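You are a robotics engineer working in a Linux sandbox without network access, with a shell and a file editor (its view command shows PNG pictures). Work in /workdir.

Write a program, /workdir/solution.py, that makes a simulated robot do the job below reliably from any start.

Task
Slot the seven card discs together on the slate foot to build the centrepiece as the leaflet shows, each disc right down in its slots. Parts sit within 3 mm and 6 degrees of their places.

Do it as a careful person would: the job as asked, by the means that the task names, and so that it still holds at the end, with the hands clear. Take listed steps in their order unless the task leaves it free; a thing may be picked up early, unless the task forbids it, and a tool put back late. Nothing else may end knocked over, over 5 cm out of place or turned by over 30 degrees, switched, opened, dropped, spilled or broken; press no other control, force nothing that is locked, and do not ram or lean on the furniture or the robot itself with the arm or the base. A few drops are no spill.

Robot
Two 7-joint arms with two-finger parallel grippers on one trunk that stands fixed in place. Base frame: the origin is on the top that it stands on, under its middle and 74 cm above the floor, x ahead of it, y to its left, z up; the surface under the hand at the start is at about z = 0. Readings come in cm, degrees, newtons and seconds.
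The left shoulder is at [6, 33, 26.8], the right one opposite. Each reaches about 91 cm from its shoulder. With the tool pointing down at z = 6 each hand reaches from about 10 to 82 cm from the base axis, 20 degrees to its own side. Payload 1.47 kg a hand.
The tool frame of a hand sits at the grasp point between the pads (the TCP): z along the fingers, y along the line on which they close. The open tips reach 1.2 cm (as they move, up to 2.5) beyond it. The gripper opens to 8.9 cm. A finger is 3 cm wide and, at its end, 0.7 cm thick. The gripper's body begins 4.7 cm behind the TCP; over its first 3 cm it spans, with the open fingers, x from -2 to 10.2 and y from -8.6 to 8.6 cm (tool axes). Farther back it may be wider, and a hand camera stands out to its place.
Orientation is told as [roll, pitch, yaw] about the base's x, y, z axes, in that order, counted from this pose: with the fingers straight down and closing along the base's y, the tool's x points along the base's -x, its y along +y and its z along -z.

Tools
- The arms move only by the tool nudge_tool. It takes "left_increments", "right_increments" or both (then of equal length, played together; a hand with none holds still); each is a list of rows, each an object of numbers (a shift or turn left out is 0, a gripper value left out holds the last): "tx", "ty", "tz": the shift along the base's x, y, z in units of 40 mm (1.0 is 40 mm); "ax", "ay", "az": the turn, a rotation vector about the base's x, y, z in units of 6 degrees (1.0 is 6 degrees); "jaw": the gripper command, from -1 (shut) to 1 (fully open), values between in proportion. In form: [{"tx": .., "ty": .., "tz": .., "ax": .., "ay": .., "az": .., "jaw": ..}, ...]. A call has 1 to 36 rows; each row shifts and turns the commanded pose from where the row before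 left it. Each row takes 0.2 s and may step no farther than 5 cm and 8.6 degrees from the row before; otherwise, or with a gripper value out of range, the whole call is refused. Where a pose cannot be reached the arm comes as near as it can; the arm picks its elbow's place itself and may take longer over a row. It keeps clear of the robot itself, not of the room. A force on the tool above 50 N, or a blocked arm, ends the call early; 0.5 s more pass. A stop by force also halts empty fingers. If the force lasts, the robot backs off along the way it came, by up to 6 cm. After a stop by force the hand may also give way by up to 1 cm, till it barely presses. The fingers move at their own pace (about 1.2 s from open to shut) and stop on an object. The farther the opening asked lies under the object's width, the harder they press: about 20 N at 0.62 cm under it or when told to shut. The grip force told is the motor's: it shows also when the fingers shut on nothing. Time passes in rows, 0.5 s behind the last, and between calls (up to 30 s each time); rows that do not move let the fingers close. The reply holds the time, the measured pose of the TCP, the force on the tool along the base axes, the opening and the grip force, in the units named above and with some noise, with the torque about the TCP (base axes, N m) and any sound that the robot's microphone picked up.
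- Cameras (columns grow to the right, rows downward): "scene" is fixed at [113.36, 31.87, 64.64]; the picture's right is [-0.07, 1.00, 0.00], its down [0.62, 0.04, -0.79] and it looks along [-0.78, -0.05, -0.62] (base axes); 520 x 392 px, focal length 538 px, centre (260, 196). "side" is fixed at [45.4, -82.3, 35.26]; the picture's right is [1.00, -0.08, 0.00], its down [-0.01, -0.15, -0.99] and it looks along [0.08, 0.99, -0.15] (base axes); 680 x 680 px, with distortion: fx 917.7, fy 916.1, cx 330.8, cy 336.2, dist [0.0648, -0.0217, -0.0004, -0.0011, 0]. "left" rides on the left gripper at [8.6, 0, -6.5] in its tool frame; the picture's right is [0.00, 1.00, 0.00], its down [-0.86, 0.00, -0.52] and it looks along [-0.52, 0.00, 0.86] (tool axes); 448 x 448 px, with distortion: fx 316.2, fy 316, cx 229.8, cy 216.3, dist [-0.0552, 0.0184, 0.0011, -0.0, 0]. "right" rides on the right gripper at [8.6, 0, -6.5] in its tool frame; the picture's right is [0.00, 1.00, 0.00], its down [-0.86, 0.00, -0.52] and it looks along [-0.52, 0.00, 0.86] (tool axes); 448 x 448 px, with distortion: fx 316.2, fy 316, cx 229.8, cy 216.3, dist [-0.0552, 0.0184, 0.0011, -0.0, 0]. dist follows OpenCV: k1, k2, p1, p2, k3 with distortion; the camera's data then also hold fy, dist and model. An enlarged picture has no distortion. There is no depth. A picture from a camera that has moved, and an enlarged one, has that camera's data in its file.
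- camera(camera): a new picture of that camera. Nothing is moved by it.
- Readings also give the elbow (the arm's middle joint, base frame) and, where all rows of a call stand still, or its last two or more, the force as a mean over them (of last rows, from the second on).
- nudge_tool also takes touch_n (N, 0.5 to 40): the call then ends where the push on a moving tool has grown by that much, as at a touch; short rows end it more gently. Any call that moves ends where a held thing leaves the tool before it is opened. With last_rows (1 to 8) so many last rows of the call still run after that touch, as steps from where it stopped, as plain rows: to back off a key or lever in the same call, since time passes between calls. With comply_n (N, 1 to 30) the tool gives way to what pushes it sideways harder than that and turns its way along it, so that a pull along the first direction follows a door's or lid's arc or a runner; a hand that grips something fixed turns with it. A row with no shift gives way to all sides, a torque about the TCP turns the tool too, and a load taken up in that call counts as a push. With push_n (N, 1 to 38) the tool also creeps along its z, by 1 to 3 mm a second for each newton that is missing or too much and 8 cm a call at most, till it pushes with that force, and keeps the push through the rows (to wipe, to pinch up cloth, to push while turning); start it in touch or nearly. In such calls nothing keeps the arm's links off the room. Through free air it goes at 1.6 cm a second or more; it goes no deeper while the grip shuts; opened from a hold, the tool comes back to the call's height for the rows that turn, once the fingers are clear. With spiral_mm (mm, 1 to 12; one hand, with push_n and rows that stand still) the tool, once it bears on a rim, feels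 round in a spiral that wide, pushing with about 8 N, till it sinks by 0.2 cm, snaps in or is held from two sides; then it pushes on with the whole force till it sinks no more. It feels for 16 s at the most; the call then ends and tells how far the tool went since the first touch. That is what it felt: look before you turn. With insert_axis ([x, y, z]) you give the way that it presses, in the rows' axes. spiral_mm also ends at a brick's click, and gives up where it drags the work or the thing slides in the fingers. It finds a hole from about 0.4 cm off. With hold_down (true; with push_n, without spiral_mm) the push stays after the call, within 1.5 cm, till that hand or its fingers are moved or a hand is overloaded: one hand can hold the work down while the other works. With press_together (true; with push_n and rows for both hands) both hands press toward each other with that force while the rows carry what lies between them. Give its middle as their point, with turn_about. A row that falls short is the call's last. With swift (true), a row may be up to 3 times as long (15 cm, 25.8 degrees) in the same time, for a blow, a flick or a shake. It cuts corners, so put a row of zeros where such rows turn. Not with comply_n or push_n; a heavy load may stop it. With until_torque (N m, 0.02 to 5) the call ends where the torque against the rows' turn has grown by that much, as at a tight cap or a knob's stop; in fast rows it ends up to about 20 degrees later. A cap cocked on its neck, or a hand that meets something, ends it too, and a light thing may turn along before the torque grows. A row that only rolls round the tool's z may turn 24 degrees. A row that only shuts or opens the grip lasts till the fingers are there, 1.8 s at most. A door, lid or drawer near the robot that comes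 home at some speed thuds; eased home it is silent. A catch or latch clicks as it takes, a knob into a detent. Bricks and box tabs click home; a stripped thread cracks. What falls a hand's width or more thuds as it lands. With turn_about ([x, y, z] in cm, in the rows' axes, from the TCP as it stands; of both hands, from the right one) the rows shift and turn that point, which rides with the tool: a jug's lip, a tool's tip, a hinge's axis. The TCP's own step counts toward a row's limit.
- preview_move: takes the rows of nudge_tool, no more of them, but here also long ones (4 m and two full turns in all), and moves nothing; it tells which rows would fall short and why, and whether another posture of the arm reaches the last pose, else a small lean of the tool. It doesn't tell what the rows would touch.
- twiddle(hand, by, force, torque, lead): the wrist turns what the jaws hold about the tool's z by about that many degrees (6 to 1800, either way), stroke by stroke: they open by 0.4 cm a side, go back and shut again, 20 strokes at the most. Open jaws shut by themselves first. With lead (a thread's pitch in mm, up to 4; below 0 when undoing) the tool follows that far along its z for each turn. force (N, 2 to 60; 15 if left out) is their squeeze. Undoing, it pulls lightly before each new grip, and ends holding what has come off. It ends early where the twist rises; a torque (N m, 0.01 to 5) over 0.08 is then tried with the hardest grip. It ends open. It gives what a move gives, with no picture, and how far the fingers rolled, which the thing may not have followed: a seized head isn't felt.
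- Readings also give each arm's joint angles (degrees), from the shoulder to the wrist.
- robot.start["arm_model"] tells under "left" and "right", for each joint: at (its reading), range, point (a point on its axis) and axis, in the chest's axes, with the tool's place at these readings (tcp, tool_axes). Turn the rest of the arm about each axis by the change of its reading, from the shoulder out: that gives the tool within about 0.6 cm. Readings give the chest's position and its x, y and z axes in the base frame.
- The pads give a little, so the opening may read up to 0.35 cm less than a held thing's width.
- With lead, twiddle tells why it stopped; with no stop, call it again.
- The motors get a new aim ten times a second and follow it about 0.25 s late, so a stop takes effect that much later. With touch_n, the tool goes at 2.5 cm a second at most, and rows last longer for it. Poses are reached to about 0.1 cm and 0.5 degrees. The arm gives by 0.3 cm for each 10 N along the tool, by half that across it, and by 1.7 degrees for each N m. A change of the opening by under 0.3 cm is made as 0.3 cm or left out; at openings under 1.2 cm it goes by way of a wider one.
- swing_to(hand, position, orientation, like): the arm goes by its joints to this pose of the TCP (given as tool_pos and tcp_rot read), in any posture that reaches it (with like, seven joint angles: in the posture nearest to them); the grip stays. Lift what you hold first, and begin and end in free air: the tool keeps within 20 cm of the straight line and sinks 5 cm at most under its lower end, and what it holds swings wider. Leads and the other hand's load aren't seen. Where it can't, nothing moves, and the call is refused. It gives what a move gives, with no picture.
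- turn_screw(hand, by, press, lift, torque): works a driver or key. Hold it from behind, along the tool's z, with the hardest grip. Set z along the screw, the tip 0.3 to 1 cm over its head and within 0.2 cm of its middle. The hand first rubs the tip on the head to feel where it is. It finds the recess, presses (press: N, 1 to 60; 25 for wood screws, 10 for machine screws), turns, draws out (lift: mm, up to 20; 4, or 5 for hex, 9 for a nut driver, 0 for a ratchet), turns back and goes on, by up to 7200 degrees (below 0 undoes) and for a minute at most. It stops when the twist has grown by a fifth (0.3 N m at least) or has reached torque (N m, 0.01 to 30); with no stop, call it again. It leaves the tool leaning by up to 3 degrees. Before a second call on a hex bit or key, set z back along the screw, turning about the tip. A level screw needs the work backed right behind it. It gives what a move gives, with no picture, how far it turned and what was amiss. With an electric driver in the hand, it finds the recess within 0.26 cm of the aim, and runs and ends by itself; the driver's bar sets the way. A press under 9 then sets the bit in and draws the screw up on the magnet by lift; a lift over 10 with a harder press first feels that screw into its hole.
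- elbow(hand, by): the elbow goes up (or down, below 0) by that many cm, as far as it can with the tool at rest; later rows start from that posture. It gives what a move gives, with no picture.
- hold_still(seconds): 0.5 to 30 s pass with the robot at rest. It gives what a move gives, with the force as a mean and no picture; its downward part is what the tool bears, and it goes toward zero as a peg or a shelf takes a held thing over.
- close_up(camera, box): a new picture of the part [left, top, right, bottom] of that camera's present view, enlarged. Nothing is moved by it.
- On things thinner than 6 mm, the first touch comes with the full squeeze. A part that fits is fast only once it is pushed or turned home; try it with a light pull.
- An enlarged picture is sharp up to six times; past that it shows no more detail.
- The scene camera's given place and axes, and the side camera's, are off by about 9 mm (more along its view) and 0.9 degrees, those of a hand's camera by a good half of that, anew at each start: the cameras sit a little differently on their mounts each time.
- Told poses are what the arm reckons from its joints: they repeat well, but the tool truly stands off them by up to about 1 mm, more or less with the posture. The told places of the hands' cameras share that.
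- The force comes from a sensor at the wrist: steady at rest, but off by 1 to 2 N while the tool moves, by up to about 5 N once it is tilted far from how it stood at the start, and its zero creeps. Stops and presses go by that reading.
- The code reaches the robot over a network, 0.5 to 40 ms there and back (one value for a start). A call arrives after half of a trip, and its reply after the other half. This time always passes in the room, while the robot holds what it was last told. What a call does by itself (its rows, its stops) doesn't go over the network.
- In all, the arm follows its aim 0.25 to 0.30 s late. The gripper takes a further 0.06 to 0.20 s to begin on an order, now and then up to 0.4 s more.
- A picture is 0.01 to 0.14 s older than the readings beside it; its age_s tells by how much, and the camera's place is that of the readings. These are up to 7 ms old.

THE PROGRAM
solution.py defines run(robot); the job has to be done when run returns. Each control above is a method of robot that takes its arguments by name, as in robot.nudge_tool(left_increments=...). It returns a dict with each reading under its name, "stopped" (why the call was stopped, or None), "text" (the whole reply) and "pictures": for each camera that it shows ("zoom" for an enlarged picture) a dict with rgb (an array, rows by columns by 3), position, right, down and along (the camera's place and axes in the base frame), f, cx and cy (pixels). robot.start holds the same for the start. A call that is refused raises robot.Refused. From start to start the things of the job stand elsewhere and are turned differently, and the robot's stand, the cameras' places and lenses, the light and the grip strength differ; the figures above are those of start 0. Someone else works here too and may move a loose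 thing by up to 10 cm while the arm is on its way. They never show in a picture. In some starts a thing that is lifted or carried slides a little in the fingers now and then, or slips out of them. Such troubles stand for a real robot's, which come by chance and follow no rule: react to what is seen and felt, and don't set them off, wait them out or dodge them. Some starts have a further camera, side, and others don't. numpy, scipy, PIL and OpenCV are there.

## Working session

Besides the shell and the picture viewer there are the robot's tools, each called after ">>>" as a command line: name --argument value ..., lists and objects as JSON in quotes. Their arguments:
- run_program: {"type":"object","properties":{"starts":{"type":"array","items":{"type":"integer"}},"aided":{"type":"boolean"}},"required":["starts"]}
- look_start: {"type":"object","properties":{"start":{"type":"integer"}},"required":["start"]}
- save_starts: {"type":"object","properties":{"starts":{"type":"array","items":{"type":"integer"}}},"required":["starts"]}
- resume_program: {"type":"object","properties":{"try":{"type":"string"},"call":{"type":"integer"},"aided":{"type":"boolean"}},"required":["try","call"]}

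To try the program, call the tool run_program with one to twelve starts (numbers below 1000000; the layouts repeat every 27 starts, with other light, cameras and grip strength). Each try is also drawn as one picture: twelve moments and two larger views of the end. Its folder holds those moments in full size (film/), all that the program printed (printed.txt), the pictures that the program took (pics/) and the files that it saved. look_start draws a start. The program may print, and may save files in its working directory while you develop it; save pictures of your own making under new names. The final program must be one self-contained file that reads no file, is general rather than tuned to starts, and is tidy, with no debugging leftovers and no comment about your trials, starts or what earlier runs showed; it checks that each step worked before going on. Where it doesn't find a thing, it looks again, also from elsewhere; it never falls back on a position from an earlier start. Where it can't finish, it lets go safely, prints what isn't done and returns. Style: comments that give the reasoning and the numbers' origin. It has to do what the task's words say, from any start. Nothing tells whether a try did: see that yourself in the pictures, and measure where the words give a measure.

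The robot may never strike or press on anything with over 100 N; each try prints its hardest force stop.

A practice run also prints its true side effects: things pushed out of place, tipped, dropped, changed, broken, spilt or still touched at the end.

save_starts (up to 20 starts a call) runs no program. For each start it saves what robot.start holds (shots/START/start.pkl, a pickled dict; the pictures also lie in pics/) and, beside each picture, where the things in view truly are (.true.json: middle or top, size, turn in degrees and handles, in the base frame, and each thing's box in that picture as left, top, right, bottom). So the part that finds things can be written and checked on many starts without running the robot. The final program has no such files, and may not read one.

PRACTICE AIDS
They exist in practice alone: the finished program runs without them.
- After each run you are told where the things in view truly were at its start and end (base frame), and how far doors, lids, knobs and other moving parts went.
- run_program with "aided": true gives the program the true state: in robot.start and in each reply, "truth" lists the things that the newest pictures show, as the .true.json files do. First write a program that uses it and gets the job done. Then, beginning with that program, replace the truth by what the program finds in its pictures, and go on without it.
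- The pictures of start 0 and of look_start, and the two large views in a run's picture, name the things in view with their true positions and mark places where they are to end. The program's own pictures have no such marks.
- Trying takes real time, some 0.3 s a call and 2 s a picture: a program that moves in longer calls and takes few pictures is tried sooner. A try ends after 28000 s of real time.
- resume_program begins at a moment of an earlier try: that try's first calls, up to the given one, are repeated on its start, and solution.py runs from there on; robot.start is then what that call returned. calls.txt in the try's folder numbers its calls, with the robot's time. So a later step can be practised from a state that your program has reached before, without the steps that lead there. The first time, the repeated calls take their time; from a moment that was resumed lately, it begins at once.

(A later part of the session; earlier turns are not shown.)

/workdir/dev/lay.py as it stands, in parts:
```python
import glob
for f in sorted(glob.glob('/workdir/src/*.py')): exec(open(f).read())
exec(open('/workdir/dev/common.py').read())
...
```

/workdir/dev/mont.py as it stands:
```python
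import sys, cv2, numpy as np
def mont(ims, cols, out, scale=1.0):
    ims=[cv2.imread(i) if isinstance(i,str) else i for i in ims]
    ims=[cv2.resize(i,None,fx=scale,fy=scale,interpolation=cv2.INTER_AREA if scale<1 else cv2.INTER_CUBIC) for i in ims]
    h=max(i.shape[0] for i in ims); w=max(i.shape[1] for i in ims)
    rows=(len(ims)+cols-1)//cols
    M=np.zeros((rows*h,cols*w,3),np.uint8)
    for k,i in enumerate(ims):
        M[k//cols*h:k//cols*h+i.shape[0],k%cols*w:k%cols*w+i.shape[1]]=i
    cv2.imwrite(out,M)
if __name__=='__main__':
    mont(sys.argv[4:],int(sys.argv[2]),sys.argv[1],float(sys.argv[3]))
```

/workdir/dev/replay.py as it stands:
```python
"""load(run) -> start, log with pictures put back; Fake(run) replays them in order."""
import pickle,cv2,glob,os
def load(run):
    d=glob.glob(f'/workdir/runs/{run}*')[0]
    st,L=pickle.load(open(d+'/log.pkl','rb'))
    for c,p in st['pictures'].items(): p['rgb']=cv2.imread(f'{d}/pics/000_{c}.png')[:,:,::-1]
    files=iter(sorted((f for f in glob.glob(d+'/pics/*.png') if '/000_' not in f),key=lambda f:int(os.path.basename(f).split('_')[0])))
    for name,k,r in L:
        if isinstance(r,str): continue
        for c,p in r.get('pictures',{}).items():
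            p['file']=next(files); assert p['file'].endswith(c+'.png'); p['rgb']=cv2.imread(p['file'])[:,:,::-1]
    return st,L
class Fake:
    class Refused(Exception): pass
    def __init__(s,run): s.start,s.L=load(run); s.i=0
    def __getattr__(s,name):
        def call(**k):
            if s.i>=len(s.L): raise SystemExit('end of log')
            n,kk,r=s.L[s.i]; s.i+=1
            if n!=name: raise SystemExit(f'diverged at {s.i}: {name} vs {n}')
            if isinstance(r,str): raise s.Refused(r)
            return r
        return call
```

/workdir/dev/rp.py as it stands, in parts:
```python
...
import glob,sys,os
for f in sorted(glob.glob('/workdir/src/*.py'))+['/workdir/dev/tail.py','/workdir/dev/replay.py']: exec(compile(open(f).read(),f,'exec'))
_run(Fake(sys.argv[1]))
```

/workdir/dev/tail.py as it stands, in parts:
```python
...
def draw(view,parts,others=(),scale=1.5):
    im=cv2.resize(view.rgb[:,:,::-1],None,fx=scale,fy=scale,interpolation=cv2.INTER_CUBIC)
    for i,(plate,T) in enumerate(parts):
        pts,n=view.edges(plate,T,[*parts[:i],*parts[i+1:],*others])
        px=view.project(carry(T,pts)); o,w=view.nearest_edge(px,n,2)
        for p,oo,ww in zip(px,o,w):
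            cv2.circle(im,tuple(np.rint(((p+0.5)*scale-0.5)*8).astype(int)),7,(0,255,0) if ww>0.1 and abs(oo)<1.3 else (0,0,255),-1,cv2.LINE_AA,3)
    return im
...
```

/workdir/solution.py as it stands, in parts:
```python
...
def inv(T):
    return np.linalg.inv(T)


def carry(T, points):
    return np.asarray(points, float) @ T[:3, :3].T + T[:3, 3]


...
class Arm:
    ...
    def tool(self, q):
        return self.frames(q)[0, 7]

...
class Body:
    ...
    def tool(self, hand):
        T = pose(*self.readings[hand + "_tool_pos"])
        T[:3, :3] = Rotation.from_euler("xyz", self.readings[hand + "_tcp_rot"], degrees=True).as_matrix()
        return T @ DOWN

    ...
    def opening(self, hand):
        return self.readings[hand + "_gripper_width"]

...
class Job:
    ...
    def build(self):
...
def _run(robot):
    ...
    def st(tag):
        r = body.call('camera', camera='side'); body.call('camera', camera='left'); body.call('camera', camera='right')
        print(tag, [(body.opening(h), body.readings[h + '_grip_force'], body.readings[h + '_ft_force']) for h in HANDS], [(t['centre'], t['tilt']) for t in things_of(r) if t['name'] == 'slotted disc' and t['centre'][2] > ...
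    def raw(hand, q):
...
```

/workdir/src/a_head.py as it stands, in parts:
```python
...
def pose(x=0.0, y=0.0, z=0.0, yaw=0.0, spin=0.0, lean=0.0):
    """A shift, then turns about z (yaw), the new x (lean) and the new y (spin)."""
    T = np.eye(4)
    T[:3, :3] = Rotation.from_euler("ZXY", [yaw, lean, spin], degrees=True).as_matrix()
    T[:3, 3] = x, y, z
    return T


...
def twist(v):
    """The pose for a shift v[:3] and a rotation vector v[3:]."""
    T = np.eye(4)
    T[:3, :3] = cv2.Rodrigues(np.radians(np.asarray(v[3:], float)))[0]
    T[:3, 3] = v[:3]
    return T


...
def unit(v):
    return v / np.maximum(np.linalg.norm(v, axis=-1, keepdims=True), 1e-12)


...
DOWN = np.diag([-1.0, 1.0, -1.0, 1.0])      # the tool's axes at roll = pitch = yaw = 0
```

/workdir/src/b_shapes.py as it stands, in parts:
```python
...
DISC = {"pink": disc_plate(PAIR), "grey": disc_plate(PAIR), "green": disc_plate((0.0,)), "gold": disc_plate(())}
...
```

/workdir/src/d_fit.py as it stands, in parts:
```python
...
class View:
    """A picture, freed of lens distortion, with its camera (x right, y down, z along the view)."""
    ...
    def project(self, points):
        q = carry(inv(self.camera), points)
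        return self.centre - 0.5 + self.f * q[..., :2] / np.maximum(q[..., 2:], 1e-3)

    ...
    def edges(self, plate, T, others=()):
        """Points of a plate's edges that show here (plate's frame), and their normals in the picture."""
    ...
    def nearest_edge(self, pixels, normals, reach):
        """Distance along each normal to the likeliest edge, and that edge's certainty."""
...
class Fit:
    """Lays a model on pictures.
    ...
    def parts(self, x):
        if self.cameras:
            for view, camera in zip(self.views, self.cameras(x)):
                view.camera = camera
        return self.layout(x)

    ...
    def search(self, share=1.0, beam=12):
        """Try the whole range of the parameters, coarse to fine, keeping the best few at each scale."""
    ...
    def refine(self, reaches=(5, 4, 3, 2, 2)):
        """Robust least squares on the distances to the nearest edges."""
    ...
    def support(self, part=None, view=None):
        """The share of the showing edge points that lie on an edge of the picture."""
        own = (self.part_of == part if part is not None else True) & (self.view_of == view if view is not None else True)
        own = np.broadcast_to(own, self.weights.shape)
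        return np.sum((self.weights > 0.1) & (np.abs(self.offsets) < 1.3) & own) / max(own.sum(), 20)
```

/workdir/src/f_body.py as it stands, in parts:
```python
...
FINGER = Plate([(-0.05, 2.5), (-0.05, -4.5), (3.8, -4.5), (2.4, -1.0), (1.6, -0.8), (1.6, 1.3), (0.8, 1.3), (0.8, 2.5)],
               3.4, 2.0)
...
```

View /workdir/runs/017_start3/film.png

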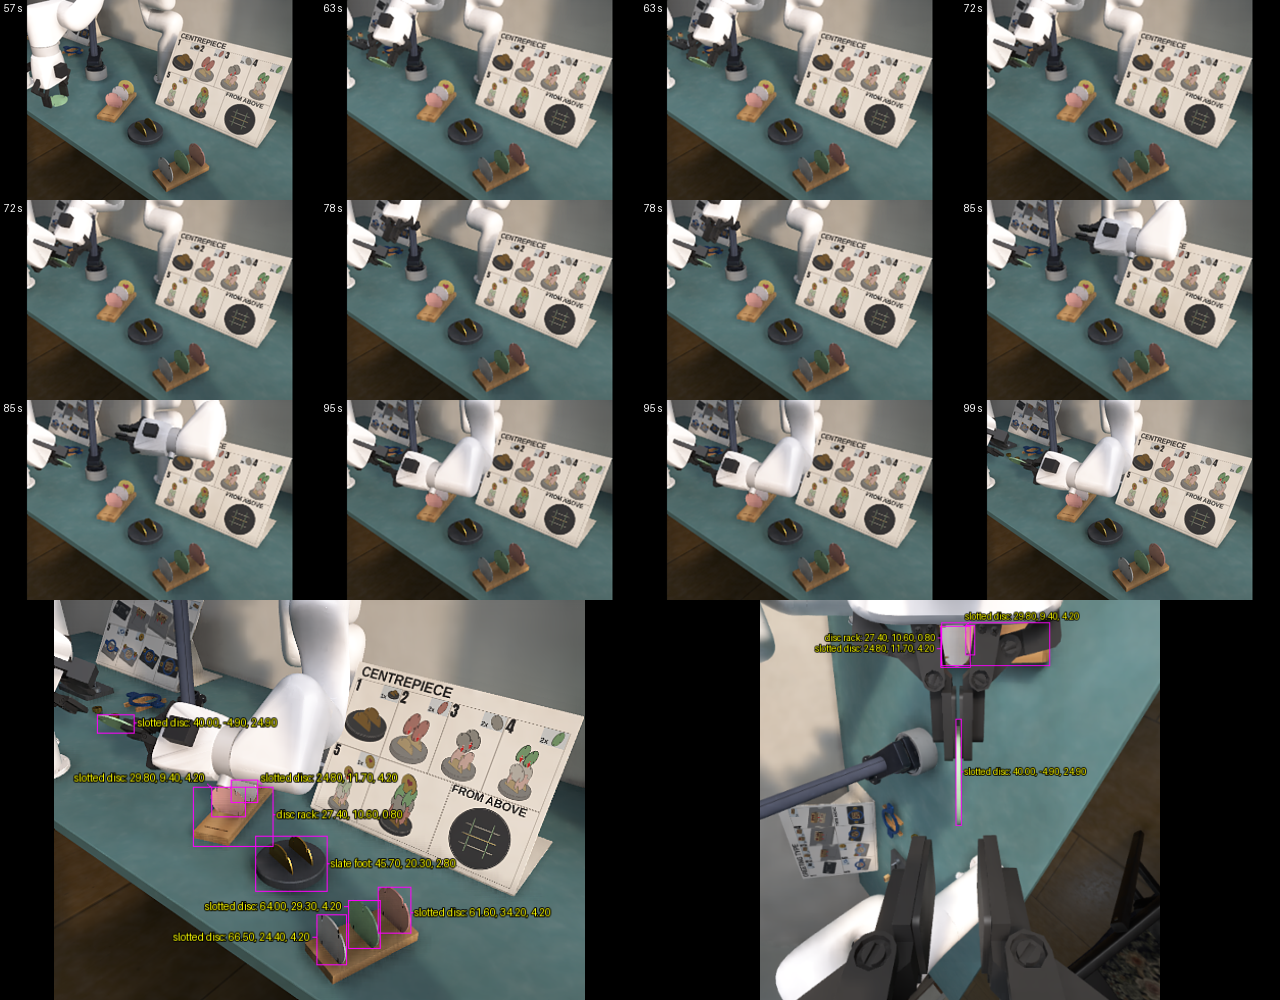

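```bash
cd /workdir; cat > dev/ds1.py <<'E'
"""dump (view, colour, tool, hold at the grasp, true centre) at each aim of the 010 runs"""
import sys,pickle,io,contextlib
exec(open('/workdir/runs/010_start1/solution.py').read()); exec(open('/workdir/dev/replay.py').read())
out=[]
for run_ in ('010_start1','010_start3','010_start7'):
    F=Fake(run_); old=slide; first={}
    J=Job(F)
    def slide(view,disc,T,others=()):
        hand,_,held=J.load; tool=J.body.tool(hand); first.setdefault(id(disc),held)
        tr=F.L[F.i-1][2]['truth']; tr=tr['things'] if isinstance(tr,dict) else tr
        c=[t['centre'] for t in tr if t['name']=='slotted disc' and 'centre' in t and np.linalg.norm(carry(inv(tool),t['centre'])-[0,0,2.7])<3]
        if c: out.append((run_,F.i-1,view.rgb,view.f,view.centre,view.camera,disc.colour,tool,first[id(disc)],np.array(c[0]),J.body.opening(hand)))
        return old(view,disc,T,others)
    try:
        with contextlib.redirect_stdout(io.StringIO()): J.build()
    except BaseException as e: print(run_,repr(e))
    slide=old
pickle.dump(out,open('/workdir/dev/held.pkl','wb')); print(len(out))
E
time python3 dev/ds1.py; grep -h "locate rack\|locate foot" runs/010_start*/printed.txt | awk '{print $3,$4,$5}' | sort | uniq -c | sort -rn | head -3; for s in 1 3 7; do head -22 runs/010_start$s/printed.txt | grep locate | cut -c1-140; done
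```

```text
010_start1 Trouble('gave up')
010_start3 Trouble('the disc has slipped out of the fingers')
010_start7 Trouble('the disc has slipped out of the fingers')
50
     15 rack for 3
     13 rack for 4
      5 foot [ 20.847
[0] locate foot [ 20.904 -26.097  -0.769] [111.12   0.     0.  ] support [0.94] 548 
[1] locate rack for 4 [  2.841 -16.183  -0.582] [129.47   0.     0.  ] support [0.75] 1113 
[2] locate rack for 3 [34.279 -7.886 -0.38 ] [169.93   0.     0.  ] support [0.27] 844 
[3] locate rack for 3 [34.28  -7.881 -0.386] [169.91   0.     0.  ] support [0.29] 844 
[4] locate rack for 3 [  9.126 -11.906  -0.705] [130.91   0.     0.  ] support [0.59] 803 
[0] locate foot [46.092 19.846  0.458] [31.02  0.    0.  ] support [0.95] 478 
[1] locate rack for 4 [27.211 10.06   0.581] [65.26  0.    0.  ] support [0.88] 1110 
[2] locate rack for 3 [64.517 29.74   0.653] [26.44  0.    0.  ] support [0.75] 915 
[3] locate foot [46.043 20.524  0.518] [29.98  0.    0.  ] support [0.95] 542 
[0] locate foot [13.548  2.666  0.906] [105.7   0.    0. ] support [0.94] 548 
[1] locate rack for 4 [25.397 14.99   1.111] [94.53  0.    0.  ] support [0.78] 1205 
[2] locate rack for 3 [ 14.737 -17.222  -0.376] [96.32  0.    0.  ] support [0.84] 847 
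[3] locate foot [13.905  2.427  0.852] [105.65   0.     0.  ] support [0.95] 549 
[4] locate foot [13.519  2.435  0.774] [105.69   0.     0.  ] support [0.94] 560 
[5] locate foot [13.411  1.906  0.858] [105.78   0.     0.  ] support [0.85] 484 
real	1m45.603s
user	1m54.707s
sys	0m0.630s
```

```bash
cd /workdir; cat > dev/t10.py <<'E'
import glob,pickle,sys
for f in sorted(glob.glob('/workdir/src/*.py'))+['/workdir/dev/tail.py']: exec(open(f).read())
from mont import mont
def debug(*a): pass
def slide2(view, plate, T):
    down = unit(T[:3, 1] * T[2, 1] - [0, 0, 1])
    fit = Fit([view], lambda x: [(plate, T @ pose(y=x[0], yaw=x[1], lean=x[2]))], (0.2, 0.7, 0.7)).search().refine()
    T = fit.parts(fit.x)[0][1]
    drops, scores = np.arange(-0.4, 3.1, 0.05), []
    for drop in drops:
        there = pose(*drop * down) @ T
        points, normals = view.edges(plate, there)
        pixels = view.project(carry(there, points))
        offsets, weights = view.nearest_edge(pixels, normals, 3)
        hits = (weights > 0.1) * np.exp(-(offsets / 1.8) ** 2)
        sides, end = np.abs(normals[:, 0]) > 0.7, pixels[:, 1] < pixels[:, 1].min(initial=np.inf) + 2
        order = np.argsort(pixels[sides, 1])
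        rows = np.diff(pixels[sides, 1][order], prepend=pixels[:, 1].min(initial=0) * 0 + (pixels[sides, 1].min() if sides.any() else 0))
        scores.append(np.sum(np.minimum(rows, 8) * (hits[sides][order] - 0.4)) + 15 * np.sum(hits[end & ~sides]) / max(1, np.sum(end & ~sides)))
    drop = drops[np.argmax(scores)]
    T = pose(*drop * down) @ T
    fit = Fit([view], lambda x: [(plate, T @ twist(x))], (0.1, 0.05, 0.3, 0.5, 1, 0.5)).refine((4,3,2,2,2))
    return T @ twist(fit.x), drop, fit
D=pickle.load(open('/workdir/dev/held.pkl','rb')); ims=[]
for run_,i,rgb,f,c,cam,col,tool,held,true,w in D:
    v=View(dict(rgb=rgb,f=f,cx=c[0],cy=c[1],right=cam[:3,0],down=cam[:3,1],along=cam[:3,2],position=cam[:3,3]))
    v.in_front=[(FINGER, tool @ pose(y=side * w / 2, yaw=side * 90)) for side in (-1, 1)]
    T,drop,fit=slide2(v,DISC[col],tool@held)
    print(run_[4:],i,col,int(f),'true',(carry(inv(tool),true)-[0,0,2.7]).round(2),'est',(carry(inv(tool),T[:3,3])-[0,0,2.7]).round(2),round(drop,2),round(fit.support(),2))
    ims.append(draw(v,[(DISC[col],T)],scale=1))
mont(ims[:24],6,'/workdir/view/a.jpg',0.7)
E
python3 dev/t10.py
```

```text
start1 71 pink 1009 true [0.08 0.04 0.69] est [ 0.07 -0.04  0.7 ] 0.1 0.91
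start1 74 pink 700 true [0.09 0.06 0.72] est [ 0.1  -0.04  0.69] 0.5 0.85
start1 81 pink 609 true [0.13 0.04 0.73] est [ 0.12 -0.07  0.61] 0.35 0.81
start1 108 pink 1009 true [ 0.    0.02 -0.04] est [-0.03 -0.02  0.08] 0.1 0.94
start1 111 pink 700 true [-0.02  0.02 -0.03] est [ 0.03 -0.03 -0.08] -0.05 0.88
start1 164 grey 1009 true [ 0.05  0.01 -0.06] est [ 0.02 -0.04  0.07] 0.05 0.95
start1 167 grey 700 true [ 0.08 -0.   -0.02] est [ 0.05 -0.03 -0.07] -0.0 0.82
start1 234 grey 1002 true [0.17 0.07 1.95] est [-0.02 -0.03  2.15] 2.0 0.99
start1 237 grey 775 true [0.18 0.03 1.92] est [-0.01 -0.06  0.18] 0.1 0.67
start1 240 grey 697 true [ 0.12 -0.02  1.95] est [0.06 0.   0.18] 0.1 0.63
start1 245 grey 707 true [ 0.09 -0.01  1.96] est [-0.01 -0.03  2.23] 2.2 0.86
start1 274 green 1009 true [0.22 0.03 0.53] est [ 0.15 -0.04  0.62] 0.15 0.93
start1 277 green 693 true [0.18 0.05 0.47] est [ 0.18 -0.02  0.45] -0.1 0.9
start1 282 green 652 true [ 0.23 -0.01  0.56] est [ 0.13 -0.07  0.41] -0.05 0.92
start1 286 green 649 true [0.24 0.06 0.55] est [ 0.15 -0.02  0.51] 0.15 0.92
start1 293 green 649 true [0.22 0.09 0.5 ] est [ 0.15 -0.    0.37] -0.05 0.91
start1 300 green 649 true [0.2  0.01 0.5 ] est [ 0.02 -0.    0.11] 0.05 0.81
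start1 308 green 1003 true [0.19 0.07 0.47] est [ 0.12 -0.01  0.61] 0.1 0.94
start1 311 green 693 true [0.16 0.03 0.53] est [ 0.14 -0.04  0.49] 0.15 0.87
start1 318 green 649 true [0.26 0.02 0.54] est [ 0.14 -0.05  0.38] -0.15 0.92
start1 322 green 646 true [0.23 0.01 0.52] est [ 0.14 -0.05  0.52] 0.25 0.9
start1 327 green 649 true [0.23 0.01 0.53] est [ 0.14 -0.07  0.48] 0.15 0.86
start1 332 green 652 true [0.23 0.03 0.57] est [ 0.12 -0.05  0.46] 0.25 0.88
start1 340 green 1009 true [0.2  0.06 0.46] est [ 0.13 -0.01  0.57] 0.1 0.93
start1 343 green 703 true [ 0.17 -0.03  0.94] est [-0.01 -0.23  0.09] 0.1 0.73
start1 348 green 669 true [0.25 0.05 0.98] est [ 0.13 -0.05  0.64] -0.05 0.82
start1 352 green 669 true [0.17 0.05 0.99] est [ 0.13 -0.05  0.68] 0.2 0.87
start1 358 green 672 true [0.18 0.01 0.98] est [ 0.12 -0.06  0.64] 0.2 0.85
start1 365 green 665 true [0.17 0.02 0.93] est [ 0.06 -0.06  0.45] 0.2 0.79
start1 372 green 1017 true [ 0.22 -0.    0.95] est [ 0.14 -0.02  0.97] 0.15 0.94
start1 375 green 703 true [0.19 0.05 0.9 ] est [ 0.14 -0.05  0.7 ] 0.1 0.8
start1 382 green 655 true [0.24 0.04 0.99] est [ 0.14 -0.04  0.64] 0.05 0.86
start1 388 green 675 true [0.23 0.04 0.89] est [ 0.13 -0.08  0.63] -0.1 0.84
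start1 392 green 655 true [ 0.19 -0.04  0.99] est [ 0.11 -0.08  0.56] -0.1 0.85
start1 398 green 672 true [ 0.18 -0.    0.98] est [ 0.14 -0.06  0.71] -0.0 0.83
start3 48 pink 1009 true [ 0.09 -0.01 -0.16] est [-0.05 -0.02  0.01] -0.05 0.91
start3 51 pink 700 true [ 0.03  0.03 -0.12] est [ 0.01 -0.03 -0.2 ] -0.15 0.9
start3 75 pink 1017 true [0.08 0.   0.12] est [-0.04 -0.01  0.25] 0.1 0.91
start3 78 pink 697 true [0.04 0.05 0.18] est [ 0.06 -0.04  0.04] 0.1 0.9
start3 104 grey 1010 true [-0.07  0.04 -0.02] est [-0.01 -0.08 -0.03] -0.1 0.9
start3 107 grey 704 true [ 0.04 -0.   -0.01] est [ 0.05 -0.07 -0.06] -0.05 0.96
start3 135 grey 1009 true [ 0.14 -0.    0.5 ] est [ 0.05 -0.13  0.34] 0.25 0.98
start3 138 grey 700 true [0.15 0.02 0.48] est [ 0.1  -0.03  0.28] 0.15 0.92
start3 143 grey 631 true [ 0.17 -0.02  0.53] est [ 0.08 -0.05  0.56] 0.7 0.93
start3 169 green 1009 true [ 0.1  -0.    0.43] est [-0.02 -0.02  0.42] 0.25 0.89
start3 172 green 711 true [0.08 0.04 0.35] est [ 0.05 -0.05  0.3 ] 0.25 0.91
start3 201 green 1010 true [ 0.01 -0.02  0.07] est [-0.08 -0.05  0.15] 0.1 0.87
start3 204 green 696 true [0.05 0.02 0.04] est [-0.01 -0.01  0.01] 0.05 0.9
start7 57 pink 1009 true [ 0.03 -0.02 -0.01] est [-0.    0.04  0.06] -0.0 0.82
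start7 60 pink 700 true [ 0.02  0.03 -0.06] est [ 0.05  0.02 -0.06] -0.0 0.9
```

```bash
cd /workdir; cat >> dev/t10.py <<'E'
mont([ims[k] for k in (7,8,9,16,24,29)],3,'/workdir/view/a.jpg',1.0)
E
python3 dev/t10.py >/dev/null
```

```text
(no output)
```

View /workdir/view/a.jpg

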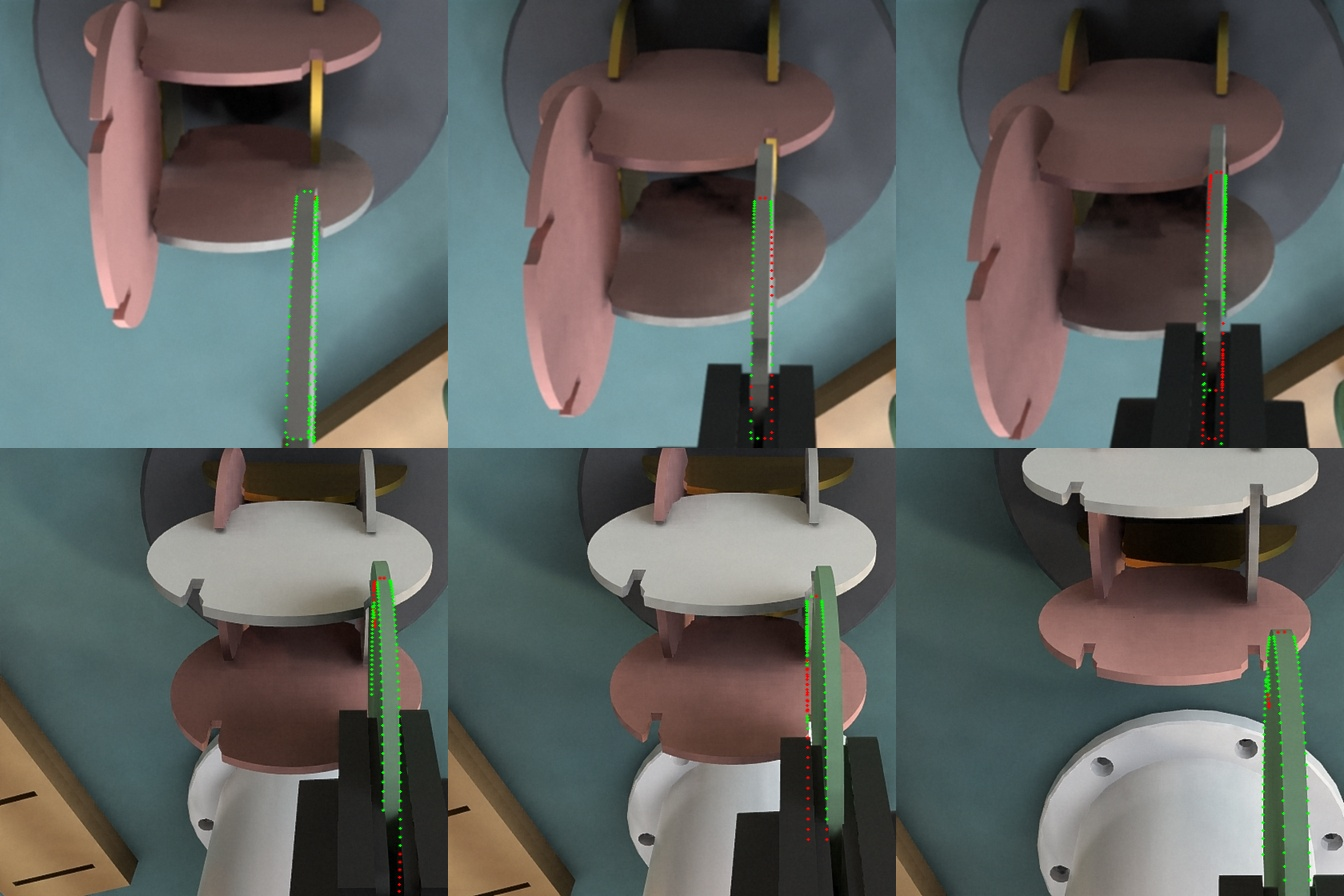

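```bash
cd /workdir; python3 - <<'E'
s=open('dev/t10.py').read()
a=s.index('def slide2'); b=s.index('D=pickle')
s=s[:a]+'''def slide2(view, plate, T):
    down = T[2, 1] * T[:3, 1] - [0, 0, 1]
    def fitted(drop):
        start = pose(*drop * down) @ T
        fit = Fit([view], lambda x: [(plate, start @ twist(x))], (0.08, 0.05, 0.1, 0.3, 0.7, 0.3)).refine((5, 3, 2))
        end = (fit.pixels[:, 1] < fit.pixels[:, 1].min(initial=np.inf) + 1.5) & (np.abs(fit.normals[:, 1]) > 0.9)
        hits = fit.weights * np.exp(-(fit.offsets / 1.3) ** 2)
        return np.mean(np.minimum(hits,0.5)*2) + 0.5 * np.sum(hits[end]) / max(end.sum(), 1), start @ twist(fit.x), drop, fit
    all_=[fitted(d) for d in np.arange(-0.2, 3.1, 0.2)]
    if len(sys.argv)>1: print(np.round([a[0] for a in all_],2))
    return max(all_, key=lambda e: e[0])[1:]
'''+s[b:]
s=s.replace("tool@held)","tool@held@pose(y=-0.0))")
open('dev/t10.py','w').write(s)
E
time python3 dev/t10.py | awk '{print}' | cut -c1-110
```

```text
start1 71 pink 1009 true [0.08 0.04 0.69] est [ 0.04 -0.03  0.83] 0.8 0.91
start1 74 pink 700 true [0.09 0.06 0.72] est [ 0.07 -0.03  0.75] 0.8 0.85
start1 81 pink 609 true [0.13 0.04 0.73] est [ 0.   -0.05  0.93] 1.0 0.81
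start1 108 pink 1009 true [ 0.    0.02 -0.04] est [-0.   -0.02  0.02] 0.0 0.95
start1 111 pink 700 true [-0.02  0.02 -0.03] est [ 0.02 -0.03 -0.06] 0.0 0.88
start1 164 grey 1009 true [ 0.05  0.01 -0.06] est [-0.01 -0.03  0.14] 0.2 0.95
start1 167 grey 700 true [ 0.08 -0.   -0.02] est [ 0.03 -0.02 -0.02] 0.0 0.83
start1 234 grey 1002 true [0.17 0.07 1.95] est [ 0.02 -0.03  2.06] 2.0 0.96
start1 237 grey 775 true [0.18 0.03 1.92] est [ 0.   -0.02  2.44] 2.4 0.77
start1 240 grey 697 true [ 0.12 -0.02  1.95] est [ 0.1  -0.02  2.05] 2.0 0.93
start1 245 grey 707 true [ 0.09 -0.01  1.96] est [ 0.08 -0.    2.01] 2.0 0.74
start1 274 green 1009 true [0.22 0.03 0.53] est [ 0.07 -0.03  0.86] 1.0 0.98
start1 277 green 693 true [0.18 0.05 0.47] est [0.08 0.01 0.85] 1.0 0.91
start1 282 green 652 true [ 0.23 -0.01  0.56] est [ 0.04 -0.04  0.86] 1.0 0.98
start1 286 green 649 true [0.24 0.06 0.55] est [ 0.06 -0.    0.87] 1.0 0.92
start1 293 green 649 true [0.22 0.09 0.5 ] est [0.09 0.02 0.7 ] 0.8 0.96
start1 300 green 649 true [0.2  0.01 0.5 ] est [ 0.04 -0.02  0.85] 1.0 0.95
start1 308 green 1003 true [0.19 0.07 0.47] est [ 0.14 -0.    0.63] 0.6 0.97
start1 311 green 693 true [0.16 0.03 0.53] est [ 0.06 -0.01  0.86] 1.0 0.89
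start1 318 green 649 true [0.26 0.02 0.54] est [ 0.05 -0.02  0.86] 1.0 0.94
start1 322 green 646 true [0.23 0.01 0.52] est [ 0.06 -0.03  0.87] 1.0 0.93
start1 327 green 649 true [0.23 0.01 0.53] est [ 0.   -0.03  1.01] 1.2 0.9
start1 332 green 652 true [0.23 0.03 0.57] est [ 0.06 -0.02  0.88] 1.0 0.92
start1 340 green 1009 true [0.2  0.06 0.46] est [ 0.14 -0.    0.6 ] 0.6 0.95
start1 343 green 703 true [ 0.17 -0.03  0.94] est [ 0.11 -0.02  1.14] 1.2 0.88
start1 348 green 669 true [0.25 0.05 0.98] est [ 0.02 -0.    1.43] 1.6 0.91
start1 352 green 669 true [0.17 0.05 0.99] est [ 0.01 -0.    1.42] 1.6 0.98
start1 358 green 672 true [0.18 0.01 0.98] est [ 0.07 -0.02  1.27] 1.4 0.98
start1 365 green 665 true [0.17 0.02 0.93] est [ 0.01 -0.    1.42] 1.6 0.84
start1 372 green 1017 true [ 0.22 -0.    0.95] est [0.   0.   1.37] 1.6 0.97
start1 375 green 703 true [0.19 0.05 0.9 ] est [ 0.05 -0.01  1.27] 1.4 0.93
start1 382 green 655 true [0.24 0.04 0.99] est [ 0.1  -0.01  1.13] 1.2 0.98
start1 388 green 675 true [0.23 0.04 0.89] est [ 0.03 -0.04  1.26] 1.4 0.93
start1 392 green 655 true [ 0.19 -0.04  0.99] est [ 0.05 -0.03  1.28] 1.4 0.94
start1 398 green 672 true [ 0.18 -0.    0.98] est [ 0.04 -0.03  1.27] 1.4 0.92
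start3 48 pink 1009 true [ 0.09 -0.01 -0.16] est [-0.05 -0.01 -0.01] 0.0 0.91
start3 51 pink 700 true [ 0.03  0.03 -0.12] est [ 0.03 -0.03  0.59] 0.6 0.68
start3 75 pink 1017 true [0.08 0.   0.12] est [ 0.03 -0.    0.12] 0.0 0.91
start3 78 pink 697 true [0.04 0.05 0.18] est [ 0.1   0.01 -0.03] -0.2 0.6
start3 104 grey 1010 true [-0.07  0.04 -0.02] est [ 0.02 -0.08 -0.08] -0.2 0.87
start3 107 grey 704 true [ 0.04 -0.   -0.01] est [ 0.02 -0.07 -0.  ] 0.0 0.95
start3 135 grey 1009 true [ 0.14 -0.    0.5 ] est [-0.07 -0.01  0.83] 0.8 0.73
start3 138 grey 700 true [0.15 0.02 0.48] est [-0.05 -0.    1.27] 1.2 0.65
start3 143 grey 631 true [ 0.17 -0.02  0.53] est [-0.07 -0.01  0.85] 0.8 0.58
start3 169 green 1009 true [ 0.1  -0.    0.43] est [ 0.04 -0.01  0.31] 0.2 0.91
start3 172 green 711 true [0.08 0.04 0.35] est [ 0.   -0.05  0.39] 0.4 0.91
start3 201 green 1010 true [ 0.01 -0.02  0.07] est [-0.09 -0.04  0.16] 0.2 0.86
start3 204 green 696 true [0.05 0.02 0.04] est [-0.07 -0.01  0.11] 0.2 0.91
start7 57 pink 1009 true [ 0.03 -0.02 -0.01] est [0.02 0.04 0.02] 0.0 0.82
start7 60 pink 700 true [ 0.02  0.03 -0.06] est [ 0.04  0.02 -0.04] 0.0 0.89
real	0m6.551s
user	0m6.591s
sys	0m0.138s
```

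```bash
cd /workdir; python3 - <<'E'
s=open('dev/t10.py').read()
s=s.replace("    return max(all_, key=lambda e: e[0])[1:]","""    _,T,drop,fit=max(all_, key=lambda e: e[0])
    fit = Fit([view], lambda x: [(plate, T @ twist(x))], (0.2, 0.05, 0.4, 0.5, 1.0, 0.5)).refine((3, 2, 2, 2))
    return T @ twist(fit.x), drop, fit""")
s=s.replace("tool@held@pose(y=-0.0))","tool@pose(held[0,3],0,held[2,3])@DOWN)").replace("(0.08, 0.05, 0.1, 0.3, 0.7, 0.3)).refine((5, 3, 2))","(0.08, 0.05, 0.1, 0.3, 0.7, 0.3)).refine((6, 4, 3, 2))")
open('dev/t10.py','w').write(s)
E
time python3 dev/t10.py | awk '{print}' | cut -c1-110 | sed -n '1,14p;23,26p;30,50p'
```

```text
start1 71 pink 1009 true [0.08 0.04 0.69] est [ 0.03 -0.03  0.85] 0.8 0.92
start1 74 pink 700 true [0.09 0.06 0.72] est [ 0.12 -0.04  0.66] 0.6 0.85
start1 81 pink 609 true [0.13 0.04 0.73] est [ 0.08 -0.06  0.77] 1.0 0.81
start1 108 pink 1009 true [ 0.    0.02 -0.04] est [-0.04 -0.01  0.11] 0.4 0.95
start1 111 pink 700 true [-0.02  0.02 -0.03] est [ 0.04 -0.03 -0.09] 0.0 0.88
start1 164 grey 1009 true [ 0.05  0.01 -0.06] est [-0.   -0.03  0.11] 0.4 0.95
start1 167 grey 700 true [ 0.08 -0.   -0.02] est [ 0.06 -0.03 -0.09] 0.0 0.81
start1 234 grey 1002 true [0.17 0.07 1.95] est [0.09 0.01 1.92] 1.8 0.77
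start1 237 grey 775 true [0.18 0.03 1.92] est [ 0.   -0.02  2.43] 2.4 0.77
start1 240 grey 697 true [ 0.12 -0.02  1.95] est [ 0.15 -0.02  1.99] 1.8 0.94
start1 245 grey 707 true [ 0.09 -0.01  1.96] est [ 0.03 -0.    2.14] 2.2 0.72
start1 274 green 1009 true [0.22 0.03 0.53] est [ 0.13 -0.04  0.73] 1.0 0.98
start1 277 green 693 true [0.18 0.05 0.47] est [ 0.15 -0.    0.71] 1.2 0.9
start1 282 green 652 true [ 0.23 -0.01  0.56] est [ 0.11 -0.05  0.7 ] 1.0 0.96
start1 332 green 652 true [0.23 0.03 0.57] est [ 0.14 -0.04  0.71] 1.0 0.93
start1 340 green 1009 true [0.2  0.06 0.46] est [0.12 0.   0.69] 1.0 0.98
start1 343 green 703 true [ 0.17 -0.03  0.94] est [ 0.11 -0.02  1.13] 1.4 0.88
start1 348 green 669 true [0.25 0.05 0.98] est [ 0.13 -0.02  1.19] 1.6 0.9
start1 372 green 1017 true [ 0.22 -0.    0.95] est [ 0.09 -0.01  1.18] 1.6 0.96
start1 375 green 703 true [0.19 0.05 0.9 ] est [ 0.11 -0.02  1.14] 1.4 0.92
start1 382 green 655 true [0.24 0.04 0.99] est [ 0.11 -0.01  1.1 ] 1.4 0.97
start1 388 green 675 true [0.23 0.04 0.89] est [ 0.1  -0.05  1.11] 1.4 0.93
start1 392 green 655 true [ 0.19 -0.04  0.99] est [ 0.12 -0.04  1.11] 1.4 0.97
start1 398 green 672 true [ 0.18 -0.    0.98] est [ 0.1  -0.04  1.13] 1.4 0.89
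start3 48 pink 1009 true [ 0.09 -0.01 -0.16] est [-0.08 -0.02  0.05] 0.0 0.91
start3 51 pink 700 true [ 0.03  0.03 -0.12] est [ 0.17 -0.03  0.32] 0.6 0.71
start3 75 pink 1017 true [0.08 0.   0.12] est [-0.07 -0.01  0.3 ] 0.0 0.9
start3 78 pink 697 true [0.04 0.05 0.18] est [ 0.09 -0.04  0.  ] 0.0 0.91
start3 104 grey 1010 true [-0.07  0.04 -0.02] est [-0.03 -0.03  0.02] 0.0 0.68
start3 107 grey 704 true [ 0.04 -0.   -0.01] est [ 0.06 -0.07 -0.08] 0.0 0.97
start3 135 grey 1009 true [ 0.14 -0.    0.5 ] est [ 0.01 -0.    0.68] 0.6 0.74
start3 138 grey 700 true [0.15 0.02 0.48] est [ 0.17 -0.04  0.45] 0.6 0.95
start3 143 grey 631 true [ 0.17 -0.02  0.53] est [ 0.13 -0.05  0.46] 0.6 0.92
start3 169 green 1009 true [ 0.1  -0.    0.43] est [-0.05 -0.02  0.47] 0.2 0.88
start3 172 green 711 true [0.08 0.04 0.35] est [ 0.1  -0.01  0.22] 0.2 0.87
start3 201 green 1010 true [ 0.01 -0.02  0.07] est [ 0.19  0.02 -0.32] -0.2 0.8
start3 204 green 696 true [0.05 0.02 0.04] est [-0.02 -0.02  0.02] 0.2 0.9
start7 57 pink 1009 true [ 0.03 -0.02 -0.01] est [ 0.04 -0.04 -0.  ] 0.0 0.76
start7 60 pink 700 true [ 0.02  0.03 -0.06] est [ 0.05  0.02 -0.06] 0.0 0.9
real	0m8.521s
user	0m8.527s
sys	0m0.126s
```

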